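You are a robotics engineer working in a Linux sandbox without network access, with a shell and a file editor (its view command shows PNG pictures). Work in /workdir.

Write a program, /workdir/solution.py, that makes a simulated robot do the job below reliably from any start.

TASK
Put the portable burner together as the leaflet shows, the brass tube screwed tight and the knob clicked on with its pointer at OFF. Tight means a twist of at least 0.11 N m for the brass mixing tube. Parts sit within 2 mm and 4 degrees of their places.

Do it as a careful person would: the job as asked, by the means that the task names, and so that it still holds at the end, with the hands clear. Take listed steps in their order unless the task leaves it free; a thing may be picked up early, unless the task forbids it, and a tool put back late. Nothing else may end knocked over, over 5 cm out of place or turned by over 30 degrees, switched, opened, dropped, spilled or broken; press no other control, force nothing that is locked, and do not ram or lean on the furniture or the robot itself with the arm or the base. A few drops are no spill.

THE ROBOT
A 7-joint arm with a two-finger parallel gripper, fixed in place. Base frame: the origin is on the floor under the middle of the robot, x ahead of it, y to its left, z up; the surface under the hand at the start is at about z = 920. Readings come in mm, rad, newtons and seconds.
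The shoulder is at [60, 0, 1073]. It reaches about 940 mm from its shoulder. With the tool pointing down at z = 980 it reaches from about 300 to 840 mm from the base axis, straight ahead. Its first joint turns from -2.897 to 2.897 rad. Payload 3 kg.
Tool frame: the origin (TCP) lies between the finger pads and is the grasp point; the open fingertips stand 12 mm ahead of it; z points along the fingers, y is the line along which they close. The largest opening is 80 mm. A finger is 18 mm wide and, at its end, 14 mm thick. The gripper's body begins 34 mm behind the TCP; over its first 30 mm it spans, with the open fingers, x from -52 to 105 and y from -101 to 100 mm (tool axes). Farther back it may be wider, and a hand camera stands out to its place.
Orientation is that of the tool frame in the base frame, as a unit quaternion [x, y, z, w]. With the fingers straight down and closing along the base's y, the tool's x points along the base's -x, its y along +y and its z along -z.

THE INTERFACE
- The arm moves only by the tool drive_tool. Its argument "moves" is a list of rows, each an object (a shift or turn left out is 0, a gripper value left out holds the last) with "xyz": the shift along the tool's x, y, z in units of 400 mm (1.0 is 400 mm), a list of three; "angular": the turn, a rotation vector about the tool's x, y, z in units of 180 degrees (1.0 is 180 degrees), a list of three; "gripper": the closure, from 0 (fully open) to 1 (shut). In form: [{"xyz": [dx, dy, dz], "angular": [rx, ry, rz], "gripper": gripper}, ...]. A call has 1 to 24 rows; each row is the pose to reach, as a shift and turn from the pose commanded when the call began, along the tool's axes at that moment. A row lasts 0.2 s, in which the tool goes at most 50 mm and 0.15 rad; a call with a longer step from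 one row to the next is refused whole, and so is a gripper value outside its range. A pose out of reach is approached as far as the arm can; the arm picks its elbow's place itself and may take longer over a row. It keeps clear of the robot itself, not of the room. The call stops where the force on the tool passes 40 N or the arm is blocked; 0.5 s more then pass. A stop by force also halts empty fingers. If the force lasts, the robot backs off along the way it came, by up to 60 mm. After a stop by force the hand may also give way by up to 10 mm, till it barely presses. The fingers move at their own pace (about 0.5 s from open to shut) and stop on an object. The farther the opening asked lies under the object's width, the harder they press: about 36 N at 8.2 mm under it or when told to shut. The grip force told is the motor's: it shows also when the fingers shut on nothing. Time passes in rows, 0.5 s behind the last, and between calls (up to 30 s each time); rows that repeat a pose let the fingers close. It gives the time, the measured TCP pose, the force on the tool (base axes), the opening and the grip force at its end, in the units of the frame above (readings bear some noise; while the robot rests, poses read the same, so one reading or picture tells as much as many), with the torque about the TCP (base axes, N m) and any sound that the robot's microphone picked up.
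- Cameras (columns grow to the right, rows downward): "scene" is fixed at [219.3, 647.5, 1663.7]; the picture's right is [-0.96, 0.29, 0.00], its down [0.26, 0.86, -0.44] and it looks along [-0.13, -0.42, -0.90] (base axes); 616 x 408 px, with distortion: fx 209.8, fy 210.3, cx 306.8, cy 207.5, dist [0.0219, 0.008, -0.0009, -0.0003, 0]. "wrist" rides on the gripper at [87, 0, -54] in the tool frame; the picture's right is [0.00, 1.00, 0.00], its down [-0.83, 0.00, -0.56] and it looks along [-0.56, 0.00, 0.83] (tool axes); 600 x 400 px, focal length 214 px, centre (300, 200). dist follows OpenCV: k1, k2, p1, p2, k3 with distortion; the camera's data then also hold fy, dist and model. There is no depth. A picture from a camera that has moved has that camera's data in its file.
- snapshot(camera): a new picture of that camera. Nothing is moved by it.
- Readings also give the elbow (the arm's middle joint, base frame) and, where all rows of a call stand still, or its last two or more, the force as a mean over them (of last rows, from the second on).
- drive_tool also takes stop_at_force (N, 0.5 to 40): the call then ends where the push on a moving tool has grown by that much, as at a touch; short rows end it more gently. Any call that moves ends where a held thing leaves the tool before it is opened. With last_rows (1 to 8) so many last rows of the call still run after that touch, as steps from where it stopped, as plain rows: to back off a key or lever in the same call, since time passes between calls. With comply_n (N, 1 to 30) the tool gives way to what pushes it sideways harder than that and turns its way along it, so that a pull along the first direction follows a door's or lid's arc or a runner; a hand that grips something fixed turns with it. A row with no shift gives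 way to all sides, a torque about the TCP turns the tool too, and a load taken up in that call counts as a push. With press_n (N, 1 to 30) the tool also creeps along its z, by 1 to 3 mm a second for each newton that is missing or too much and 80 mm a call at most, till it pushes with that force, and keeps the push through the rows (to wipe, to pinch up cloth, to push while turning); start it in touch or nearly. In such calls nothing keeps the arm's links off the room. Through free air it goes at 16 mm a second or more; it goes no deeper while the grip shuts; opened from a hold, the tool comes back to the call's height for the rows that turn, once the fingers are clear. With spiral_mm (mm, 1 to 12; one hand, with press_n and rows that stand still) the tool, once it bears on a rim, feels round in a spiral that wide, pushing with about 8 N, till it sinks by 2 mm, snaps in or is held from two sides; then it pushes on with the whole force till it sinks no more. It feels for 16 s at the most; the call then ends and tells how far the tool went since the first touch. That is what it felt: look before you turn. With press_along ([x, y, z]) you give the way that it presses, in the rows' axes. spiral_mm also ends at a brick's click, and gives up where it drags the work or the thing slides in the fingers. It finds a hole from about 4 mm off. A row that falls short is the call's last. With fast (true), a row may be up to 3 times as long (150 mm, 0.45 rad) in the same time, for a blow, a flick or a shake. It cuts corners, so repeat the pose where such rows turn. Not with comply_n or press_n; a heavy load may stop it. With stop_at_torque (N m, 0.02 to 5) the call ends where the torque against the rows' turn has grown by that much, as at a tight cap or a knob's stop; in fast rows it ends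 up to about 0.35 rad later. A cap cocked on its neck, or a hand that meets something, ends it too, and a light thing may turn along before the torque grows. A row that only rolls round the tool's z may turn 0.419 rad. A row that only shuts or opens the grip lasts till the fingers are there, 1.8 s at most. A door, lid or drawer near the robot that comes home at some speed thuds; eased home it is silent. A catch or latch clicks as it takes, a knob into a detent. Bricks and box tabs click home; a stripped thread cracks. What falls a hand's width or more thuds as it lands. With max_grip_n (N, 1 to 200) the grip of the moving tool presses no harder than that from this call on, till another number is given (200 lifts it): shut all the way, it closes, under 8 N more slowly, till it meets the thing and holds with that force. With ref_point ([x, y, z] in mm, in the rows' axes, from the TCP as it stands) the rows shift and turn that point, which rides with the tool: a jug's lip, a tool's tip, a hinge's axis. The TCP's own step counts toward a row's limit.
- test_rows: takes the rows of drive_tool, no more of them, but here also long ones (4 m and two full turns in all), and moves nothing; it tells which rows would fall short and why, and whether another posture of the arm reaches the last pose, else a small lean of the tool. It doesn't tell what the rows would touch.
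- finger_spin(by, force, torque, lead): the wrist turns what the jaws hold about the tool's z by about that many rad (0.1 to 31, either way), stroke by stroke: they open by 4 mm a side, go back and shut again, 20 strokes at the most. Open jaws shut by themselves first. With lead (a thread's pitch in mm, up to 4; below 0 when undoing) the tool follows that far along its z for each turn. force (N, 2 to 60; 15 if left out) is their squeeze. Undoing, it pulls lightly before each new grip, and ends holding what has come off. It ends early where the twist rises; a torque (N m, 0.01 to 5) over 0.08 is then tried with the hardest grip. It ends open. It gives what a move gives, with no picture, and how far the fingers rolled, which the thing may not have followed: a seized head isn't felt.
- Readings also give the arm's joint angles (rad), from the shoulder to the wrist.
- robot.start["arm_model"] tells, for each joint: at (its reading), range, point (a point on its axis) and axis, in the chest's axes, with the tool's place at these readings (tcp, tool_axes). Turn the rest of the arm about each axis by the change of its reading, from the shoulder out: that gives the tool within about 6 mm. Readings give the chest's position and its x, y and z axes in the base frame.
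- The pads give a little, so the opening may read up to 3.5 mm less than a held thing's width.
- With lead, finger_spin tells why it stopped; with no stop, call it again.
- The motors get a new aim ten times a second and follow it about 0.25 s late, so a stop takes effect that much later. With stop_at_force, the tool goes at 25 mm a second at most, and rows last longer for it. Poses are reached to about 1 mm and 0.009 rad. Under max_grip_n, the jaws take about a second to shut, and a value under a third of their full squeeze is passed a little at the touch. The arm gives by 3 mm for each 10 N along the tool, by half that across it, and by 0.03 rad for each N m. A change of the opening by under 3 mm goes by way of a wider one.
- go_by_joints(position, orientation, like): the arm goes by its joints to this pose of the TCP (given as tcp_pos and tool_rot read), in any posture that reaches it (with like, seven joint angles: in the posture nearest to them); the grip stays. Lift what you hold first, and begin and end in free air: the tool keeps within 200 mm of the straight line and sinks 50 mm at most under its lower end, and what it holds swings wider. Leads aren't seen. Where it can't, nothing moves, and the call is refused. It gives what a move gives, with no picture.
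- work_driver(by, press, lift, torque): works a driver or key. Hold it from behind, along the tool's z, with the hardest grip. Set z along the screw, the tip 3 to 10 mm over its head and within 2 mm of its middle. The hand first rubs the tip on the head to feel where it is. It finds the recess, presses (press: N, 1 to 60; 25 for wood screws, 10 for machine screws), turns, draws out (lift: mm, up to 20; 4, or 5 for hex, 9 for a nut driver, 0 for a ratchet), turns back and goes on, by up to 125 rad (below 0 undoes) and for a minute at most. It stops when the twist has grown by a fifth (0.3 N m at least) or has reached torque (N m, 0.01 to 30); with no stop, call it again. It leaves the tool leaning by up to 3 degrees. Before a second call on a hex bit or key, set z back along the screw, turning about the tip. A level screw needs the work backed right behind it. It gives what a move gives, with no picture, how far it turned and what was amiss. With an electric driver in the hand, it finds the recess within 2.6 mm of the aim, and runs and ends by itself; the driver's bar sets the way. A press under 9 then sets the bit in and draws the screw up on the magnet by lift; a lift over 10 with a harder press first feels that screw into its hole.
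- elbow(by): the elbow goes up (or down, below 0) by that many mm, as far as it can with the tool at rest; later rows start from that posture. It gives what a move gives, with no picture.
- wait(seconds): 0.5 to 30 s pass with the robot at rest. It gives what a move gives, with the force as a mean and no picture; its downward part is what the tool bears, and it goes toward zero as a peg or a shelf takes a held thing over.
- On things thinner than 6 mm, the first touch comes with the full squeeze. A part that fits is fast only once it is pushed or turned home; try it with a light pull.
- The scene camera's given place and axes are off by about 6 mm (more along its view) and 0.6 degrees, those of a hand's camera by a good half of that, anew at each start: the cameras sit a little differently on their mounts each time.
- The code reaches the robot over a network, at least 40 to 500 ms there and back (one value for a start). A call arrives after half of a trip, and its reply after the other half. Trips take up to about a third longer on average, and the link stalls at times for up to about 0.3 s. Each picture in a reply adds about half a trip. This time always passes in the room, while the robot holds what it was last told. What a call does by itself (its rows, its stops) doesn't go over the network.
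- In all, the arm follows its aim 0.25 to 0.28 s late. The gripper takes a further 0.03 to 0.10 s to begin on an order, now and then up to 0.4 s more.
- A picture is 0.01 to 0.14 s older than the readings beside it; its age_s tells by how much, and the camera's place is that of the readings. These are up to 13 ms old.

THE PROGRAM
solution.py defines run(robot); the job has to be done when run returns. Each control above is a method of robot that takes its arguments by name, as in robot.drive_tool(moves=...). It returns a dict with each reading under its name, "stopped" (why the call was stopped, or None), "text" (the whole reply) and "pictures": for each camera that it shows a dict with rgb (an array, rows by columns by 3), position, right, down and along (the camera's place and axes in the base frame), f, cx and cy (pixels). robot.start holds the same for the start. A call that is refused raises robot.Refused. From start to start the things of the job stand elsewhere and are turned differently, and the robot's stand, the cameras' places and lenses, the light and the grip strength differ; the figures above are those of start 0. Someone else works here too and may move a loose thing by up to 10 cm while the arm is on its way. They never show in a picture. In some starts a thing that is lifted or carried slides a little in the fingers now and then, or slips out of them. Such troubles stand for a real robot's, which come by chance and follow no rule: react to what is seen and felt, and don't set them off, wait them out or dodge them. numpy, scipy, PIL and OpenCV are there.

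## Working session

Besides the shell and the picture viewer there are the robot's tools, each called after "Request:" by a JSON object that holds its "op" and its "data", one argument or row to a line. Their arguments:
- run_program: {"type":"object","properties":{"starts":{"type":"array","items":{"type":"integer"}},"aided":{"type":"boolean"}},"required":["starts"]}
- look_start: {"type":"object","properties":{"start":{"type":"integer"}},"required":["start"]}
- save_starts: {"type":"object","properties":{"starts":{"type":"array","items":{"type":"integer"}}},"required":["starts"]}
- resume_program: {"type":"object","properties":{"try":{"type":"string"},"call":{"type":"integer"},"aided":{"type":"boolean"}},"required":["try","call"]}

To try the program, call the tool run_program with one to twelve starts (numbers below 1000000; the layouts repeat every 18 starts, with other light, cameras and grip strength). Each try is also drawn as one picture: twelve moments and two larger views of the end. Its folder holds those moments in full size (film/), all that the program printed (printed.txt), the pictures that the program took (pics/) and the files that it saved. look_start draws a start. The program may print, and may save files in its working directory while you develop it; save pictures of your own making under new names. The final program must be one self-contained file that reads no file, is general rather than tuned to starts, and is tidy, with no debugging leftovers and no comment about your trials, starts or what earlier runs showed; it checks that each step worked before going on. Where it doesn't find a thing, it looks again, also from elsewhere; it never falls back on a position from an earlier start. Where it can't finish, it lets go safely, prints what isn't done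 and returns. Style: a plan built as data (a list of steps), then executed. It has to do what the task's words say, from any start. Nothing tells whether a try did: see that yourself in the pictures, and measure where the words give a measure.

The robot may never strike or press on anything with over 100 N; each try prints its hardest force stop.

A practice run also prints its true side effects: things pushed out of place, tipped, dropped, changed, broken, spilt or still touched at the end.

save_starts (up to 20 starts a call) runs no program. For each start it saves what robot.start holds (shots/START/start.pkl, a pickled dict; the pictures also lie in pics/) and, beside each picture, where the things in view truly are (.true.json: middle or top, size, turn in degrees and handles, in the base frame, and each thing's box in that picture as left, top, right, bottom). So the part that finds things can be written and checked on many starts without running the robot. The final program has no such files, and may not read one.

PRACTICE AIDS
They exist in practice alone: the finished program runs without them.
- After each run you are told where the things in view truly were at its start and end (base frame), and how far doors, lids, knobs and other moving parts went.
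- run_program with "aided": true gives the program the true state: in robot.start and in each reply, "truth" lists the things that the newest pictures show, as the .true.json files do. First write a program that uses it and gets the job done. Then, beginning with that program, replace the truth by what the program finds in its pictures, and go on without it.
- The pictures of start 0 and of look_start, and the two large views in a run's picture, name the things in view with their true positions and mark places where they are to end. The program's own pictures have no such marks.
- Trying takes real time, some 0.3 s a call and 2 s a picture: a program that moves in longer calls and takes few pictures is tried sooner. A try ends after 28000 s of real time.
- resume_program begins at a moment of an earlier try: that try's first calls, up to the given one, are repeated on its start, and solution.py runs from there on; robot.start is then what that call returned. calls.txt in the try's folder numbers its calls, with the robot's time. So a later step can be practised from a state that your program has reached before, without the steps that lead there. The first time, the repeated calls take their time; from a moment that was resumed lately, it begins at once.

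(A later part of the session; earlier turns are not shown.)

```bash
cd /workdir; ls; wc -l src/*.py src_020/*.py dev/*.py; cat dev/mk.sh
```

```text
dev
pics
runs
shots
solution.py
src
src_018
src_020
start0
tools_view.py
v
    86 src/00_head.py
    29 src/05_paint.py
   120 src/10_solids.py
   148 src/15_models.py
   163 src/20_vision.py
    99 src/22_search.py
    37 src/25_relief.py
   110 src/27_scene.py
   130 src/30_arm.py
    79 src/35_plan.py
    48 src/45_steps.py
   439 src/50_job.py
    86 src_020/00_head.py
    29 src_020/05_paint.py
   120 src_020/10_solids.py
   150 src_020/15_models.py
   164 src_020/20_vision.py
    95 src_020/22_search.py
    31 src_020/25_relief.py
   110 src_020/27_scene.py
   130 src_020/30_arm.py
    79 src_020/35_plan.py
    48 src_020/45_steps.py
   439 src_020/50_job.py
    49 dev/ba.py
    61 dev/base.py
    57 dev/dbg.py
    11 dev/drops.py
    15 dev/e1.py
    30 dev/e10.py
    15 dev/e11.py
    14 dev/e12.py
    21 dev/e13.py
    15 dev/e14.py
     7 dev/e15.py
    15 dev/e16.py
    20 dev/e17.py
     6 dev/e18.py
    10 dev/e19.py
    27 dev/e2.py
     9 dev/e20.py
    10 dev/e21.py
    21 dev/e3.py
    37 dev/e4.py
    23 dev/e5.py
     9 dev/e6.py
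     7 dev/e7.py
    41 dev/e8.py
     7 dev/e9.py
   113 dev/lib.py
    79 dev/log.py
    34 dev/meas.py
    19 dev/mont.py
    21 dev/ortho.py
    26 dev/t_fallen.py
    26 dev/t_find.py
    31 dev/t_hover.py
    22 dev/t_plan.py
    26 dev/t_seat.py
    35 dev/t_seat2.py
  3938 total
#!/bin/bash
cd /workdir; cat src/*.py dev/log.py "$@" > solution.py; python3 -m pyflakes solution.py 2>/dev/null; python3 -c "import ast;ast.parse(open('solution.py').read())"
```

```bash
cd /workdir; cat src/0*.py src/1*.py
```

```text
"""Puts the portable burner together as its leaflet shows.

Every part is found by fitting its outline to the hand camera's pictures, is
measured again in the fingers, set down by feel and checked in its place.
Lengths are in mm, angles in degrees, poses are 4 x 4 matrices.
"""
from copy import copy
from dataclasses import dataclass

import cv2
import numpy as np
from scipy import ndimage
from scipy.spatial.transform import Rotation


class Setback(Exception):
    """Something went wrong that another attempt may put right."""


class Stuck(Exception):
    """The job can't be finished."""


# ---------------------------------------------------------------- poses

def pose(xyz=(0, 0, 0), turn=(0, 0, 0)):
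    """A shift and a rotation vector in degrees, as a matrix."""
    T = np.eye(4)
    T[:3, :3] = Rotation.from_rotvec(np.radians(turn)).as_matrix()
    T[:3, 3] = xyz
    return T


def flat(x, y, z, yaw=0.0):
    return pose((x, y, z), (0, 0, yaw))


def inv(T):
    return np.linalg.inv(T)


def apply(T, points):
    return np.asarray(points, float) @ T[:3, :3].T + T[:3, 3]


def turn_of(T):
    return np.degrees(Rotation.from_matrix(T[:3, :3]).as_rotvec())


def yaw_of(T):
    return np.degrees(np.arctan2(T[1, 0], T[0, 0]))


def tilt_of(T):
    return np.degrees(np.arccos(np.clip(T[2, 2], -1, 1)))


def wrap(angle):
    return (angle + 180) % 360 - 180


def unit(v):
    v = np.asarray(v, float)
    return v / np.maximum(np.linalg.norm(v, axis=-1, keepdims=True), 1e-9)


def heading(angle):
    a = np.radians(angle)
    return np.stack([np.cos(a), np.sin(a), 0 * a], -1)


def shifted(T, by):
    return pose(by) @ T


def bearing_in(A, B):
    """The way from pose A to pose B, about A's z."""
    x, y, _ = apply(inv(A), B[:3, 3])
    return np.degrees(np.arctan2(y, x))


def apart(A, B):
    """The level distance between two poses."""
    return np.linalg.norm(A[:2, 3] - B[:2, 3])


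# ---------------------------------------------------------------- paints

COUNTER, IRON, BRASS, BORE, STEEL, RIM, SHADE, WOOD, WHITE, RED, BLUE, HIDDEN = range(12)

GREY, YELLOWNESS, REDNESS = (0.33, 0.34, 0.33), (0.25, 0.15, -1.0), (0.6, -0.6, -0.4)

# A paint's least and greatest lightness and warmth, as logarithms of the ratio to the counter around it.
TINTS = {COUNTER: (-0.7, 0.5, -0.2, 0.25), IRON: (-9, 0.1, -9, -0.06), BRASS: (-9, 9, 0.3, 9),
         RIM: (0.1, 9, -9, 0), SHADE: (-9, 9, -9, -0.03), WHITE: (0.1, 9, -9, 0)}


def contrast_table():
    """For two paints: the mix of red, green and blue that is higher on the first than on the second."""
    table = np.zeros((HIDDEN + 1, HIDDEN + 1, 3))
    pairs = [(p, IRON, GREY) for p in (STEEL, RIM, WHITE)]
    pairs += [(BRASS, p, YELLOWNESS) for p in (COUNTER, STEEL, RIM, SHADE, BLUE, WHITE)]
    pairs += [(BRASS, p, (0.8, 0.3, -0.5)) for p in (IRON, BORE)]
    pairs += [(COUNTER, IRON, (1.2, 0.3, -0.8)), (WOOD, IRON, (0.7, 0.3, 0)), (WOOD, COUNTER, (0.8, 0.2, -1.0)),
              (RIM, SHADE, GREY), (RIM, COUNTER, (-0.3, 0.2, 0.8)), (RED, STEEL, REDNESS),
              (WHITE, COUNTER, GREY), (WHITE, BLUE, (0.7, 0.3, 0)), (BLUE, COUNTER, (-0.8, 0, 0.7)),
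              (BLUE, IRON, (-0.3, 0.2, 0.8))]
    for high, low, mix in pairs:
        table[high, low], table[low, high] = mix, np.negative(mix)
    return table


CONTRAST = contrast_table()


# ---------------------------------------------------------------- shapes

class Spun:
    """A closed (radius, height) outline spun about z; a paint for each of its sides."""

    def __init__(self, outline, paint, at=np.eye(4)):
        self.a = np.array(outline, float)
        self.b = np.roll(self.a, -1, 0)
        self.paints = np.broadcast_to(paint, len(self.a))
        self.at = at

    def hit(self, eye, rays):
        """How far each ray goes till it meets the solid, and the paint there."""
        far = np.full((len(self.a), len(rays)), np.inf)
        for k, ((r0, z0), (r1, z1)) in enumerate(zip(self.a, self.b)):
            if z0 == z1:
                t = (z0 - eye[2]) / rays[:, 2]
                r = np.linalg.norm(eye[:2] + t[:, None] * rays[:, :2], axis=1)
                far[k] = np.where(((r - r0) * (r - r1) <= 0) & (t > 0), t, np.inf)
            elif r0 or r1:
                slope = (r1 - r0) / (z1 - z0)
                r, dr = r0 + slope * (eye[2] - z0), slope * rays[:, 2]
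                a = (rays[:, :2] ** 2).sum(1) - dr ** 2
                b = rays[:, :2] @ eye[:2] - r * dr
                root = np.sqrt(b * b - a * (eye[:2] @ eye[:2] - r * r))
                for t in ((-b - root) / a, (-b + root) / a):
                    z = eye[2] + t * rays[:, 2]
                    far[k] = np.where(((z - z0) * (z - z1) <= 0) & (t > 0) & (t < far[k]), t, far[k])
        return far.min(0), self.paints[far.argmin(0)]

    def edges(self, eye, spacing):
        """Points and directions along its rims and along its sides as the eye sees them."""
        points, along = [], []
        for (r0, z0), (r1, z1) in zip(self.a, self.b):
            if r0 > 0:
                angles = np.linspace(0, 360, int(np.clip(2 * np.pi * r0 / spacing, 16, 120)), endpoint=False)
                points.append(r0 * heading(angles) + (0, 0, z0))
                along.append(heading(angles + 90))
            if r0 == r1 and 0 < r0 < np.hypot(*eye[:2]) and z1 - z0 > 2:
                heights = np.arange(z0 + 1, z1 - 0.5, spacing)
                for side in (-1, 1):
                    angle = np.arctan2(eye[1], eye[0]) + side * np.arccos(r0 / np.hypot(*eye[:2]))
                    points.append(r0 * heading(np.degrees(angle)) + np.outer(heights, (0, 0, 1)))
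                    along.append(np.tile((0.0, 0, 1), (len(heights), 1)))
        return np.concatenate(points), np.concatenate(along)


class Plate:
    """A closed (x, z) outline, drawn out along y to the given thickness."""

    def __init__(self, outline, thick, paint, at=np.eye(4)):
        self.a = np.array(outline, float)
        self.b = np.roll(self.a, -1, 0)
        self.half, self.paint, self.at = thick / 2, paint, at

    def hit(self, eye, rays):
        far = np.full(len(rays), np.inf)
        t_face = (np.copysign(self.half, eye[1]) - eye[1]) / rays[:, 1]
        x, z = eye[0] + t_face * rays[:, 0], eye[2] + t_face * rays[:, 2]
        on_face = np.zeros(len(rays), bool)
        for (x0, z0), (x1, z1) in zip(self.a, self.b):
            on_face ^= ((z0 > z) != (z1 > z)) & (x < x0 + (z - z0) * (x1 - x0) / (z1 - z0))
            cross = rays[:, 0] * (z1 - z0) - rays[:, 2] * (x1 - x0)
            t = ((x0 - eye[0]) * (z1 - z0) - (z0 - eye[2]) * (x1 - x0)) / cross
            s = ((x0 - eye[0]) * rays[:, 2] - (z0 - eye[2]) * rays[:, 0]) / cross
            met = (s >= 0) & (s <= 1) & (t > 0) & (t < far) & (abs(eye[1] + t * rays[:, 1]) <= self.half)
            far = np.where(met, t, far)
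        far = np.where(on_face & (t_face > 0) & (t_face < far), t_face, far)
        return far, np.full(len(rays), self.paint)

    def edges(self, eye, spacing):
        lines = []
        for (x0, z0), (x1, z1) in zip(self.a, self.b):
            h = self.half
            lines += [((x0, y, z0), (x1, y, z1)) for y in (-h, h)] + [((x0, -h, z0), (x0, h, z0))]
        points, along = [np.zeros((0, 3))], [np.zeros((0, 3))]
        for start, end in np.array(lines):
            length = np.linalg.norm(end - start)
            if length > 2.5:
                n = int(np.clip(length / spacing, 1, 30))
                share = 0.5 + (np.arange(n) + 0.5 - n / 2) / n * (length - 2) / length
                points.append(start + np.outer(share, end - start))
                along.append(np.tile(unit(end - start), (n, 1)))
        return np.concatenate(points), np.concatenate(along)


def block(x0, x1, thick, z0, z1, paint, at=np.eye(4)):
    return Plate([(x0, z0), (x1, z0), (x1, z1), (x0, z1)], thick, paint, at)


def disc(radius, z0, z1, paint, at=np.eye(4)):
    return Spun([(0, z0), (radius, z0), (radius, z1), (0, z1)], paint, at)


def moved(shape, T):
    solids = [copy(solid) for solid in shape]
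    for solid in solids:
        solid.at = T @ solid.at
    return solids


def rim_points(shape, spacing):
    """Points along all edges of a shape."""
    return np.concatenate([apply(solid.at, solid.edges(np.zeros(3), spacing)[0]) for solid in shape])


def cast(eye, rays, bodies):
    """For each ray: the distance to the first thing met, its paint and its index in bodies."""
    far = np.full(len(rays), np.inf)
    paint, owner = np.full(len(rays), COUNTER), np.full(len(rays), -1)
    with np.errstate(all="ignore"):
        for k, (shape, T) in enumerate(bodies):
            for solid in shape:
                back = inv(T @ solid.at)
                t, p = solid.hit(apply(back, eye), rays @ back[:3, :3].T)
                nearer = t < far
                far[nearer], paint[nearer], owner[nearer] = t[nearer], p[nearer], k
    return far, paint, owner


# ---------------------------------------------------------------- the hand

CAMERA_ON_TOOL = pose((86.45, 0, -53.8), (0, -34.2, 0)) @ pose(turn=(0, 0, 90))
POINT_DOWN = pose(turn=(0, 180, 0))
SHOULDER = np.array([60.0, 0, 1073])
FINGERTIP = 12.0


def gripper_shape(gap):
    """What the hand hides in its own camera's pictures, with a little to spare."""
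    finger = [(-1, 13), (15.5, 13), (17, -6), (28, -22), (28, -36), (12, -36), (10, -20), (-1, -7)]
    finger = np.add(finger, (gap / 2, 0))
    return [Plate(finger, 22, HIDDEN, flat(0, 0, 0, side)) for side in (90, -90)] + [
        block(-30, 24, 220, -100, -31, HIDDEN)]


def box_points(xs, ys, zs, spacing=6):
    """A lattice of points on the faces of a box."""
    axes = [np.linspace(low, high, int((high - low) / spacing) + 2) for low, high in (xs, ys, zs)]
    points = np.stack(np.meshgrid(*axes), -1).reshape(-1, 3)
    return points[((points == points.min(0)) | (points == points.max(0))).any(1)]


def finger_points(gap):
    one = np.concatenate([box_points((-9, 9), (gap / 2, gap / 2 + thick), zs)
                          for thick, zs in ((14, (-6, 12)), (20, (-14, -6)), (26, (-34, -14)))])
    return np.concatenate([one, one * (1, -1, 1)])


HAND_POINTS = np.concatenate([
    box_points((-18, 18), (-101, 101), (-52, -34), 8),    # body
    box_points((-22, 22), (-101, 101), (-75, -52), 12),
    box_points((-31, 31), (-101, 101), (-105, -75), 20),
    box_points((-52, -22), (-16, 16), (-80, -44), 8),     # box on its back
    box_points((22, 75), (-8, 8), (-90, -62), 8),         # camera's arm
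    box_points((69, 109), (-14, 14), (-75, -48), 8),      # camera
    box_points((80, 100), (-14, 14), (-48, -38), 8),
    rim_points([disc(46, -270, -100, HIDDEN)], 12)])      # wrist


def leaning(lean):
    """The tool's pose with the fingertips at the origin and the hand leaning towards x."""
    return pose(turn=(0, lean, 0)) @ POINT_DOWN @ pose((0, 0, -FINGERTIP))


def from_above(spot, yaws=(0, 180)):
    """Poses of the tool with the fingertips reaching down to a spot."""
    return [flat(*spot, yaw) @ pose((0, 0, 9 * abs(heading(lean)[1]))) @ leaning(lean)
            for lean in sorted(range(-30, 31, 5), key=abs) for yaw in yaws]


def from_a_face(spot):
    """Poses of the tool across a plate that lies flat, with the fingertips just short of its lower face."""
    return [flat(*spot, face) @ pose((9 * abs(heading(lean)[0]) - 1.6, 0, -6.4 * heading(2 * lean)[1]))
            @ leaning(lean) @ flat(0, 0, 0, roll)
            for lean in (90, 70, 110, 50, 45, 40) for face in (90, 270) for roll in (0, 180)]


@dataclass
class Hold:
    """A way to hold a part."""
    grips: list            # the poses that the tool may have in the part's frame
    width: float           # between the pads
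    opening: float         # of the fingers as they come down
    release: float         # by how much they open to let go
    shows: bool = False    # whether the camera sees enough of the held part to measure it

    def suits(self, gap):
        return max(0.6, self.width - 2.5) < gap < self.width + 2.5


# ---------------------------------------------------------------- the things

TABLE_Z = 920.0
CASE_Z = TABLE_Z + 58
SLOT_ANGLES = (315, 225, 45, 135)
ALL_ROUND = tuple(range(0, 360, 5))
LYING = pose(turn=(-90, 0, 0))


@dataclass(eq=False)
class Kind:
    """A kind of thing: its shape and, if only some of that is to be searched for, that pattern."""
    name: str
    shape: list
    pattern: list = None


@dataclass(eq=False)
class Part(Kind):
    """A kind of thing that gets picked up. Its frame lies in its foot."""
    holds: list = None
    turns: tuple = ALL_ROUND    # about its z, that leave the part the same
    rolls: tuple = (0,)         # about its x, in which it can lie on a flat surface

    def ways_to_lie(self, step):
        """Its turns on a flat surface, with yaws that far apart."""
        return [flat(0, 0, 0, yaw) @ pose(turn=(roll, 0, 0)) for roll in self.rolls
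                for yaw in range(0, 360, 360 if len(self.turns) > 1 and roll == 0 else step)]


# The case's frame lies in the foot of the jet, with y pointing from the valve stem to the jet.
SLOTS = [block(84.8, 119.3, 16.6, 0.4, 13.3, IRON, flat(0, 0, 0, angle)) for angle in SLOT_ANGLES]
JET = [Spun([(31, 0), (39, 0), (39, 12), (31, 12)], STEEL), disc(3.4, 0, 13, BRASS)]
HOUSING = [block(-118, 118, 258, TABLE_Z - CASE_Z, 0, STEEL, flat(0, -19, 0))]
OFF_MARK = (0, -90.3, 1)
CASE = Kind("case", SLOTS + JET + HOUSING + [
    Plate([(0, -96.1), (4.5, -87.4), (-4.5, -87.4)], 0.2, RED, flat(0, 0, 0.9) @ LYING),
    Plate(8.6 * heading(np.arange(30, 390, 60))[:, :2], 3.6, BRASS, flat(0, 0, 2.3) @ LYING)], SLOTS + HOUSING)

REST_SLOTS = [flat(78 * sx, 27 * sy, 12, 90 - 90 * sx) for sx in (-1, 1) for sy in (-1, 1)]
REST_BOARD = [block(-100, 100, 89, 0, 12, WOOD)]
REST = Kind("finger rest", REST_BOARD + [block(-21, 21, 23, 0, 13, WOOD, T) for T in REST_SLOTS], REST_BOARD)

LEAFLET = Kind("leaflet", [Plate([(0, 0), (0, 3), (127, 266), (188, 0)], 420, WHITE, flat(0, 0, 0, 90))])
WALL = Kind("wall", [block(0, 400, 3000, 0, 900, BLUE)],
            [block(0, 40, 400, 0, 0.5, BLUE), block(12, 80, 440, 0, 1, HIDDEN)])
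HOB = Kind("hob", [block(-600, 300, 185, 0, 58, HIDDEN, flat(0, 107, 0)),
                   block(-600, 300, 400, 0, 230, HIDDEN, flat(0, 400, 0))],
           [block(-200, 200, 40, 0, 4, IRON, flat(0, 20, 0)), block(-220, 220, 80, 0, 5, HIDDEN, flat(0, 52, 0))])

TUBE = Part("brass mixing tube", [Spun([(4, 0), (11, 0), (11, 26.5), (9.5, 28), (4, 28)], [BRASS] * 4 + [BORE])],
            holds=[Hold(from_above((0, 0, 12), (0,)), 21.4, 38, 10)])
DRIP_RING = Part("drip ring", [Spun([(41.8, 0), (75.8, 0), (75.8, 15.8), (72.5, 15.8), (72.5, 3), (44, 3), (44, 7.3),
                                     (41.8, 7.3)], IRON)],
                 holds=[Hold(from_above((0, 73.8, 5.8)), 2, 16, 7, shows=True)])
LARGE_CROWN = Part("large burner crown", [Spun([(28.3, 0), (30.5, 0), (30.5, 6), (48, 6), (48, 24), (43.5, 24), (43.5, 13),
                                                (33.2, 13), (33.2, 24), (28.3, 24)],
                                               [SHADE] * 4 + [RIM] + [SHADE] * 3 + [RIM, SHADE])],
                   holds=[Hold(from_above((0, 37.6, 14)), 20.4, 36, 3.4, shows=True)])
CAP_RING = Part("cap ring", [Spun([(28.7, 6.5), (36, 6.5), (36, 0), (41, 0), (41, 6.5), (48.9, 6.5), (48.9, 12.3),
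                                   (47, 14), (28.7, 14)], IRON)],
                holds=[Hold(from_above((0, 38.2, 7)), 21.2, 36, 3.4, shows=True)])
SMALL_CROWN = Part("small burner crown", [disc(17, 0, 28, BRASS)],
                   holds=[Hold(from_above((0, 0, 19), (0,)), 33.6, 48, 8)])
SMALL_CAP = Part("small burner cap", [Spun([(0, 0), (11, 0), (11, 7), (18.9, 7), (18.9, 13.4), (17.4, 15), (0, 15)], IRON)],
                 holds=[Hold(from_above((0, 0, 6), (0,)), 36.7, 51, 8)])
WOK_FINGER = Part("wok support finger", [Plate([(-12.8, 0), (12.8, 0), (12.8, 82.5), (11.3, 83.8), (2.4, 83.8), (-57, 64.4),
                                                (-57, 58.3), (-10.5, 58.3), (-7.6, 55.3), (-12.8, 13)], 7.7, IRON)],
                  holds=[Hold(from_above((-2, 0, 58)), 8, 22, 12),
                         Hold(from_a_face((-22.1, 0, 61)), 69.8, 80, 10, shows=True),
                         Hold(from_a_face((1.3, 0, 35)), 23, 38, 12, shows=True)],
                  turns=(0,), rolls=(0, 90, -90))
KNOB_BODY = [Spun([(0, 0), (17.8, 0), (17.8, 20.2), (16.3, 21.7), (0, 21.7)], IRON)]
KNOB = Part("gas knob", KNOB_BODY + [block(0.2, 16.1, 4.8, 21.6, 22, WHITE)], KNOB_BODY,
            holds=[Hold(from_above((0, 0, 11), ALL_ROUND), 35, 49, 9)], turns=(0,))
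```

```bash
cd /workdir; cat src/2*.py
```

```text
# ---------------------------------------------------------------- fitting outlines to pictures

def given_pose(picture):
    """Where the robot holds a picture's camera to have been."""
    left, _, right = np.linalg.svd(np.stack([picture[k] for k in ("right", "down", "along")], 1))
    T = pose(picture["position"])
    T[:3, :3] = left @ right
    return T


class View:
    """One picture of the hand's camera, with the tool's pose and opening."""

    def __init__(self, picture, mount, tool, gap):
        self.rgb = np.asarray(picture["rgb"], np.float32)
        self.given = given_pose(picture)
        self.camera = self.given @ mount
        self.focal = picture["f"]
        self.centre = np.array([picture["cx"], picture["cy"]]) - 0.5
        self.tool = tool
        self.own = [(gripper_shape(gap), self.tool)]

    @property
    def eye(self):
        return self.camera[:3, 3]

    def pixels(self, points, camera=None):
        q = apply(inv(self.camera if camera is None else camera), points)
        return q[..., :2] / np.maximum(q[..., 2:], 1.0) * self.focal + self.centre

    def rays(self, pixels):
        return unit(np.c_[(pixels - self.centre) / self.focal, np.ones(len(pixels))]) @ self.camera[:3, :3].T

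    def slopes(self, blur):
        """The colours' change along columns and rows, as a share of the brightness there."""
        soft = cv2.GaussianBlur(self.rgb, (0, 0), blur)
        return np.stack(np.gradient(soft, axis=(1, 0)), 2) / (20 + soft.mean(2))[..., None, None]

    def within(self, pixels, margin=3):
        return ((pixels > margin) & (pixels < np.array(self.rgb.shape[1::-1]) - 1 - margin)).all(-1)

    def colours(self, pixels, image=None):
        image = self.rgb if image is None else image
        at = np.clip(pixels, -9, 9999).reshape(-1, 2).astype(np.float32)
        count = len(at)
        at = np.resize(at, (count // 1024 + 1, 1024, 2))
        found = cv2.remap(image, at, None, cv2.INTER_LINEAR, borderMode=cv2.BORDER_REPLICATE)
        return found.reshape(-1, *image.shape[2:])[:count].reshape(pixels.shape[:-1] + image.shape[2:])


class Outline:
    """Those edges of a body that show in a view as a change of paint."""

    def __init__(self, view, shape, T, others=(), spacing=2.0, whole=False):
        self.view = view
        points, along = [], []
        for solid in shape:
            p, a = solid.edges(apply(inv(T @ solid.at), view.eye), spacing)
            points.append(apply(solid.at, p))
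            along.append(a @ solid.at[:3, :3].T)
        points, along = np.concatenate(points), np.concatenate(along)
        sight = apply(T, points) - view.eye
        depth = np.linalg.norm(sight, axis=1)
        across = unit(np.cross(sight, along @ T[:3, :3].T)) * (depth / view.focal)[:, None]
        bodies = [(shape, T)] + ([] if whole else list(others) + view.own)
        clear = 1.0 if whole else 2.2
        rays = unit(np.concatenate([sight + k * across for k in (0.15, -0.15, clear, -clear)]))
        far, paint, owner = (a.reshape(4, -1) for a in cast(view.eye, rays, bodies))
        first = far[:2].argmin(0), np.arange(len(points))
        lighter = np.subtract(owner[0] == 0, owner[1] == 0, dtype=int) * (paint[0] == paint[1])
        mix = CONTRAST[paint[0], paint[1]] + np.outer(lighter, GREY)    # of two things alike, the nearer is better lit
        keep = (owner[first] == 0) & (abs(far[first] - depth) < 4) & mix.any(1)
        keep &= (paint[0] == paint[2]) & (paint[1] == paint[3]) & (whole | view.within(view.pixels(sight + view.eye), 5))
        self.points, self.along, self.mix = points[keep], along[keep], mix[keep]
        self.across = across[keep] @ T[:3, :3]

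    def normals(self, T, camera=None):
        """The way across each edge in the picture, towards the side that its mix makes higher."""
        at, along, side = (self.view.pixels(apply(T, self.points + step), camera)
                           for step in (0, 0.1 * self.along, self.across))
        normal = unit(along - at)[:, ::-1] * (1, -1)
        return normal * np.sign(((side - at) * normal).sum(1))[:, None]

    def search(self, T, reach, camera=None):
        """Looks across each edge for its step in colour, up to reach pixels away."""
        at = self.view.pixels(apply(T, self.points), camera)
        self.normal = self.normals(T, camera)
        along = self.normal[:, ::-1] * (1, -1)
        steps = np.arange(-reach - 2, reach + 2.1, 0.5)
        line = at[:, None] + steps[:, None] * self.normal[:, None]
        colour = sum(self.view.colours(line + k * along[:, None]) for k in (-1, 0, 1)) / 3
        rise = 2 * ndimage.gaussian_filter1d((colour * self.mix[:, None]).sum(2), 1.2, order=1, mode="nearest")
        rise = np.maximum(rise, -0.5 * rise)    # a gleam can reverse a step
        peak = (rise >= np.roll(rise, 1, 1)) & (rise >= np.roll(rise, -1, 1)) & (abs(steps) <= reach)
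        best = np.clip((peak * rise * np.exp(-0.5 * (steps / reach) ** 2)).argmax(1), 1, len(steps) - 2)
        rows = np.arange(len(at))
        before, top, after = (rise[rows, best + k] for k in (-1, 0, 1))
        self.strength = np.where(peak[rows, best], top, 0) / (20 + colour[rows, best].mean(1))
        offset = steps[best] + 0.25 * np.clip((before - after) / np.minimum(before - 2 * top + after, -1e-6), -2, 2)
        self.found = at + offset[:, None] * self.normal
        self.weight = np.clip((self.strength - 0.015) / 0.08, 0, 1)

    def misses(self, T, camera=None):
        return ((self.view.pixels(apply(T, self.points), camera) - self.found) * self.normal).sum(1)


@dataclass
class Fit:
    pose: np.ndarray
    share: float      # of the edge points, the share that lies on a step in colour
    count: int        # how many edge points showed
    mount: np.ndarray

    @property
    def evidence(self):
        """How many more edge points are in place than are not."""
        return self.count * (2 * self.share - 1)


def fit(views, shape, T, slack, others=(), reaches=(8, 4, 2, 2), frame=None, mount_slack=None):
    """Fits a body's pose to the views.

    slack is how far each of its three shifts and turns may be off (0: it is known), along the base's axes
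    or those of frame. With mount_slack, the camera's seat on the hand is fitted as well.
    """
    frame = pose(T[:3, 3]) if frame is None else frame
    slack = np.concatenate([slack, np.zeros(6) if mount_slack is None else mount_slack])
    free = slack > 0

    def unpack(x):
        full = np.zeros(12)
        full[free] = x * slack[free]
        return frame @ pose(full[:3], full[3:6]) @ inv(frame) @ T, pose(full[6:9], full[9:])

    def misses(x):
        body, mount = unpack(x)
        return np.concatenate([o.misses(body, o.view.camera @ mount) for o in outlines])

    x, outlines = np.zeros(free.sum()), []
    for k, reach in enumerate(reaches):
        body, mount = unpack(x)
        if k % 2 == 0:
            outlines = [o for o in (Outline(v, shape, body, others) for v in views) if len(o.points)]
            if not outlines:
                return Fit(T, 0.0, 0, np.eye(4))
        for o in outlines:
            o.search(body, reach, o.view.camera @ mount)
        weight = np.concatenate([o.weight for o in outlines])
        for scale in (reach / 2, reach / 3, reach / 4, reach / 5):
            r = misses(x)
            J = np.stack([misses(x + 0.01 * e) - r for e in np.eye(len(x))], 1) / 0.01
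            w = weight / (1 + (r / scale) ** 2) ** 2
            x = x - np.linalg.solve(J.T @ (J * w[:, None]) + np.eye(len(x)), J.T @ (w * r) + x)
    body, mount = unpack(x)
    good = (abs(misses(x)) < 0.9) & (weight > 0.15)
    return Fit(body, good.mean(), len(good), mount)


def best_fit(views, shape, starts, slack, others, **options):
    """The best of the fits from several starting poses."""
    return max((fit(views, shape, T, slack, others, **options) for T in starts), key=lambda found: found.evidence)


# ---------------------------------------------------------------- searching pictures

def depth_map(view, bodies, cell=3):
    """How far the camera sees at each pixel before one of the bodies or the hand is in the way."""
    height, width = view.rgb.shape[:2]
    pixels = np.stack(np.meshgrid(np.arange(1, width, cell), np.arange(1, height, cell)), -1)
    far = cast(view.eye, view.rays(pixels.reshape(-1, 2)), list(bodies) + view.own)[0].reshape(pixels.shape[:2])
    return cv2.resize(np.minimum(far, 1e4), (width, height), interpolation=cv2.INTER_NEAREST)


class Scanner:
    """Scores places for a body by how well its outline would lie along steps in colour."""

    def __init__(self, views, others, step, any_ground=False):
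        self.views, self.step, self.any_ground = views, step, any_ground
        self.depths = [depth_map(view, others) for view in views]
        self.blurs = [max(1, 0.4 * step * view.focal / (view.eye[2] - TABLE_Z)) for view in views]
        self.slopes = [view.slopes(blur) for view, blur in zip(views, self.blurs)]
        self.tried = []

    def scan(self, shape, turn, spots):
        """Tries the body, turned so, at all the spots."""
        tiles = np.unique(np.round(spots[:, :2] / (30 * self.step)), axis=0, return_inverse=True)[1].ravel()
        agree, seen = np.zeros((2, len(spots)))
        for tile in set(tiles):
            members = np.flatnonzero(tiles == tile)
            middle = spots[members].mean(0)
            T = shifted(turn, middle)
            for view, slope, depth, blur in zip(self.views, self.slopes, self.depths, self.blurs):
                outline = Outline(view, shape, T, spacing=self.step, whole=True)
                points = apply(T, outline.points) + (spots[members] - middle)[:, None]
                pixels = view.pixels(points)
                column, row = np.moveaxis(np.clip(pixels + 0.5, 0, np.array(depth.shape[::-1]) - 1).astype(int), -1, 0)
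                shows = view.within(pixels) & (np.linalg.norm(points - view.eye, axis=-1) < depth[row, column] + 5)
                rise = np.einsum("spdc,pc->spd", slope[row, column], outline.mix)
                match = (rise * outline.normals(T)).sum(-1) / (np.linalg.norm(rise, axis=-1) + 0.02 / blur)
                agree[members] += (match ** (1 + self.any_ground) * shows).sum(1) / max(len(outline.points), 1)
                seen[members] += shows.sum(1) / max(len(outline.points), 1)
        score = agree / (seen + 0.25)
        self.tried += [(score[k], shifted(turn, spots[k])) for k in np.argsort(-score)[:60]]

    def best(self, count, gap):
        """The best scores, 1 at most, and their poses, which lie at least gap apart."""
        found = []
        for score, T in sorted(self.tried, key=lambda tried: -tried[0]):
            if len(found) < count and all(apart(T, other) >= gap for _, other in found):
                found.append((score, T))
        return found


def grid(frame, xs, ys, step, z):
    x, y = np.meshgrid(np.arange(xs[0], xs[1] + 1, step), np.arange(ys[0], ys[1] + 1, step))
    spots = apply(frame, np.stack([x.ravel(), y.ravel(), 0 * x.ravel()], 1))
    spots[:, 2] = z
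    return spots


def likeness(views, shape, T, others):
    """How well the colours within and around a body's outline suit its paints, from 0 to 1."""
    tally = {}
    for view in views:
        corners = view.pixels(apply(T, rim_points(shape, 20)))
        low, high = np.maximum(corners.min(0) - 12, 0), np.minimum(corners.max(0) + 12, view.rgb.shape[1::-1])
        pixels = np.stack(np.meshgrid(np.arange(low[0], high[0]), np.arange(low[1], high[1])), -1)
        if not pixels.size:
            continue
        bodies = [(shape, T)] + list(others) + view.own
        _, paint, owner = (a.reshape(pixels.shape[:2]) for a in cast(view.eye, view.rays(pixels.reshape(-1, 2)), bodies))
        away = ndimage.distance_transform_edt(owner != 0)
        around = (owner < 0) & (away > 4) & (away < 12)
        if not (owner == 0).any() or around.sum() < 20:
            continue
        colour = np.log(view.colours(pixels) + 4)
        ratio = colour - np.median(colour[around], 0)
        light, warm = ratio.mean(2), ratio[..., 0] - ratio[..., 2]
        judged = (owner == 0) | (owner < 0) & (away > 1.5) & (away <= 4)
        for kind, (dark, bright, cold, hot) in TINTS.items():
            suits = (light > dark) & (light < bright) & (warm > cold) & (warm < hot)
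            tally.setdefault(kind, []).extend(suits[judged & (paint == kind)])
    return min([np.mean(suits) for suits in tally.values() if len(suits) > 5], default=0.0)


def turn_to_mark(views, T):
    """Of the four ways that the case may stand on its slots, the one with the red mark at OFF; None if it is hidden."""
    poses = [T @ flat(0, 0, 0, turn) for turn in (0, 90, 180, 270)]
    patch = np.add(OFF_MARK, box_points((-8, 8), (-8, 8), (0, 0), 2))
    red = np.array([[np.log(view.colours(view.pixels(apply(T, patch))) + 20) @ (1, -1, 0) for view in views] for T in poses])
    red = (red.max(2) - np.median(red, 2)).max(1)
    return poses[red.argmax()] if red.max() > 0.15 + np.median(red) else None


def turn_to_pointer(views, T):
    """Turns a knob's pose so that its x lies along the white bar on its top."""
    angles = np.arange(0, 360, 3)
    points = apply(T, np.arange(4, 15, 2)[:, None, None] * heading(angles) + (0, 0, 22))
    light = sum(view.colours(view.pixels(points)).mean((0, 2)) for view in views)
    return T @ flat(0, 0, 0, angles[ndimage.gaussian_filter1d(light, 3, mode="wrap").argmax()])


# ---------------------------------------------------------------- room to move

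class Relief:
    """The heights of the bodies as seen from above, grown by each of several margins."""
    CELL = 2
    CORNER, SIZE = np.array([-400, -1000]), np.array([760, 1000])
    MARGINS = np.array([0, 2, 4, 6, 8, 12, 16, 20])

    def __init__(self, bodies):
        heights = np.zeros(self.SIZE, np.float32)
        for shape, T in bodies:
            rim = apply(T, rim_points(shape, 5))
            (x0, y0), (x1, y1) = self.cells(rim.min(0) - 20), self.cells(rim.max(0) + 20)
            places = np.moveaxis(np.mgrid[x0:x1, y0:y1], 0, -1) * self.CELL + self.CORNER
            eye = np.array([0, 0, 1e6])
            rays = unit(np.c_[places.reshape(-1, 2), np.full(places.size // 2, TABLE_Z)] - eye)
            top = eye[2] + rays[:, 2] * cast(eye, rays, [(shape, T)])[0]
            heights[x0:x1, y0:y1] = np.maximum(heights[x0:x1, y0:y1], top.reshape(places.shape[:2]))
        self.floor = np.maximum(cv2.erode(heights, np.ones((3, 3))), TABLE_Z)
        sizes = 2 * self.MARGINS[1:] // self.CELL + 1
        self.heights = np.stack([cv2.dilate(heights, cv2.getStructuringElement(cv2.MORPH_ELLIPSE, (size, size))) + margin
                                 for size, margin in zip(sizes, self.MARGINS[1:])], -1)

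    def cells(self, points):
        return np.clip(np.round((points[..., :2] - self.CORNER) / self.CELL), 0, self.SIZE - 1).astype(int)

    def fall(self, points):
        """How far each set of points would fall till one of them comes to rest on something."""
        cells = self.cells(points)
        return (points[..., 2] - self.floor[cells[..., 0], cells[..., 1]]).min(-1)

    def room(self, points):
        """For each point, the widest margin that it keeps from the bodies and from the space under them."""
        cells = self.cells(points)
        return self.MARGINS[(points[..., 2:] > self.heights[cells[..., 0], cells[..., 1]]).sum(-1)]


# ---------------------------------------------------------------- what is known of the scene

SURE = 0.47       # the least score at which a thing counts as found
ASKEW = [pose(turn=tilt * heading(way)) for tilt, step in ((16, 60), (32, 36), (50, 30)) for way in range(0, 360, step)]
FEW = 12          # edge points; with no more than these, a fit tells nothing


class Thing:
    """A thing and where it was last seen: in the base frame, or on what carries it."""

    def __init__(self, kind, place=None, on=None):
        self.kind, self.place, self.on = kind, place, on
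        self.leads = []    # if it has gone from there, the places where it may be

    @property
    def known(self):
        return self.place is not None and not self.leads and (not isinstance(self.on, Thing) or self.on.known)

    @property
    def pose(self):
        return self.place if self.on is None else self.on.pose @ self.place

    def put(self, T, on=None):
        self.place, self.on, self.leads = T if on is None else inv(on.pose) @ T, on, []

    def lose(self, leads=None):
        self.put(self.pose)
        self.leads = leads or [self.pose]


class Scene:
    def __init__(self):
        kinds = [CASE, REST, WALL, HOB, LEAFLET, DRIP_RING, LARGE_CROWN, CAP_RING, SMALL_CROWN, TUBE, KNOB, SMALL_CAP]
        self.things = [Thing(kind) for kind in kinds]
        self.case, self.rest = self.things[:2]
        self.things += [Thing(WOK_FINGER, slot, self.rest) for slot in REST_SLOTS]

    def of(self, kind):
        return [thing for thing in self.things if thing.kind is kind]

    def bodies(self, *but):
        """The things' shapes and poses; the case is too tall to be left out even while its place is in doubt."""
        return [(thing.kind.shape, thing.pose) for thing in self.things
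                if thing not in but and (thing.known or self.case in (thing, thing.on))]

    def riders(self, thing):
        return [other for other in self.things if other.on is thing]

    def pattern(self, thing):
        """What to look for: the thing's plainest features and all that it carries."""
        return (thing.kind.pattern or thing.kind.shape) + [
            solid for rider in self.riders(thing) for solid in moved(rider.kind.shape, rider.place)]

    def judge(self, thing, views, T, slack=3):
        """Fits a thing near the pose T, keeping it on what it rests on."""
        kind, riders = thing.kind, self.riders(thing)
        others = self.bodies(thing, *riders)
        if kind is CASE:
            others += [(rider.kind.shape, T @ rider.place) for rider in riders]
            return fit(views, kind.shape, T, [slack, slack, 0, 0, 0, slack / 2], others)
        if not isinstance(kind, Part):
            return fit(views, self.pattern(thing), T, [slack, slack, 0, 0, 0, slack / 2], others)
        if kind is WOK_FINGER:
            return fit(views, kind.shape, T, [2, 2, 0.3, 1, 1, 2], others)
        found = fit(views, self.pattern(thing), T, [slack, slack, 0, 0, 0, 0], others, (5, 3, 2, 2))
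        if kind is KNOB:
            return fit(views, kind.shape, turn_to_pointer(views, found.pose), [1, 1, 0, 0, 0, 5], others, (3, 2, 2))
        return found

    def search(self, thing, views, frame, xs, ys, step=3, yaws=(0,), least=SURE):
        """Looks for a thing that stands on the counter, within a rectangle of the frame; tells whether it was found."""
        others = self.bodies(thing, *self.riders(thing))
        spots = grid(frame, xs, ys, step, CASE_Z if thing is self.case else TABLE_Z)
        small = isinstance(thing.kind, Part)
        if small:
            spots = spots[Relief(others).room(spots) >= 8]
        scanner, best = Scanner(views, others, step), 0
        for yaw in yaws:
            scanner.scan(self.pattern(thing), flat(0, 0, 0, yaw_of(frame) + yaw), spots)
        for match, T in scanner.best(5 if small else 1, 15):
            found = self.judge(thing, views, T, step)
            sure = 0.6 * found.share + 0.4 * likeness(views, thing.kind.shape, found.pose, others) if small else found.share
            if found.count > FEW and match > (SURE if small else 0.3) and sure > least and match * sure > best:
                best = match * sure
                thing.put(found.pose)
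        return best > 0

    def search_fallen(self, thing, views, place, tilts):
        """Looks near a place for a part that lies any way up, tilted so, on whatever is there; gives the fits that hold."""
        kind, others = thing.kind, self.bodies(thing)
        relief, scanner, rim = Relief(others), Scanner(views, others, 5, any_ground=True), rim_points(kind.shape, 8)
        spots = grid(flat(*place[:3, 3]), (-135, 135), (-135, 135), 5, TABLE_Z)
        centre = pose(-(rim.min(0) + rim.max(0)) / 2)
        for lying in kind.ways_to_lie(15):
            level = -relief.fall(apply(lying @ centre, rim) + spots[:, None])
            for tilt in tilts:
                turn = tilt @ lying @ centre
                height = -relief.fall(apply(turn, rim) + spots[:, None])
                scanner.scan(kind.shape, turn, (spots + np.outer(height, (0, 0, 1)))[height < level + 3])
        fits = [fit(views, kind.shape, T, [6, 6, 4, 10, 10, 10], others, (8, 6, 4, 3, 2, 2)) for _, T in scanner.best(20, 6)]
        twins = [twin.pose for twin in self.of(kind) if twin.known]
        return [found for found in fits if abs(relief.fall(apply(found.pose, rim))) < 5
                and all(apart(found.pose, twin) > 12 for twin in twins)]

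    def inspect(self, thing, views):
        """Fits a part that should be in its seat; only a tall one shows how it leans."""
        slack = [2, 2, 0.5, 2, 2, 2] if thing.kind is WOK_FINGER else [2, 2, 0, 0, 0, 4 * (thing.kind is KNOB)]
        return fit(views, thing.kind.shape, thing.pose, slack, self.bodies(thing), (6, 4, 3, 2, 2, 2))
```

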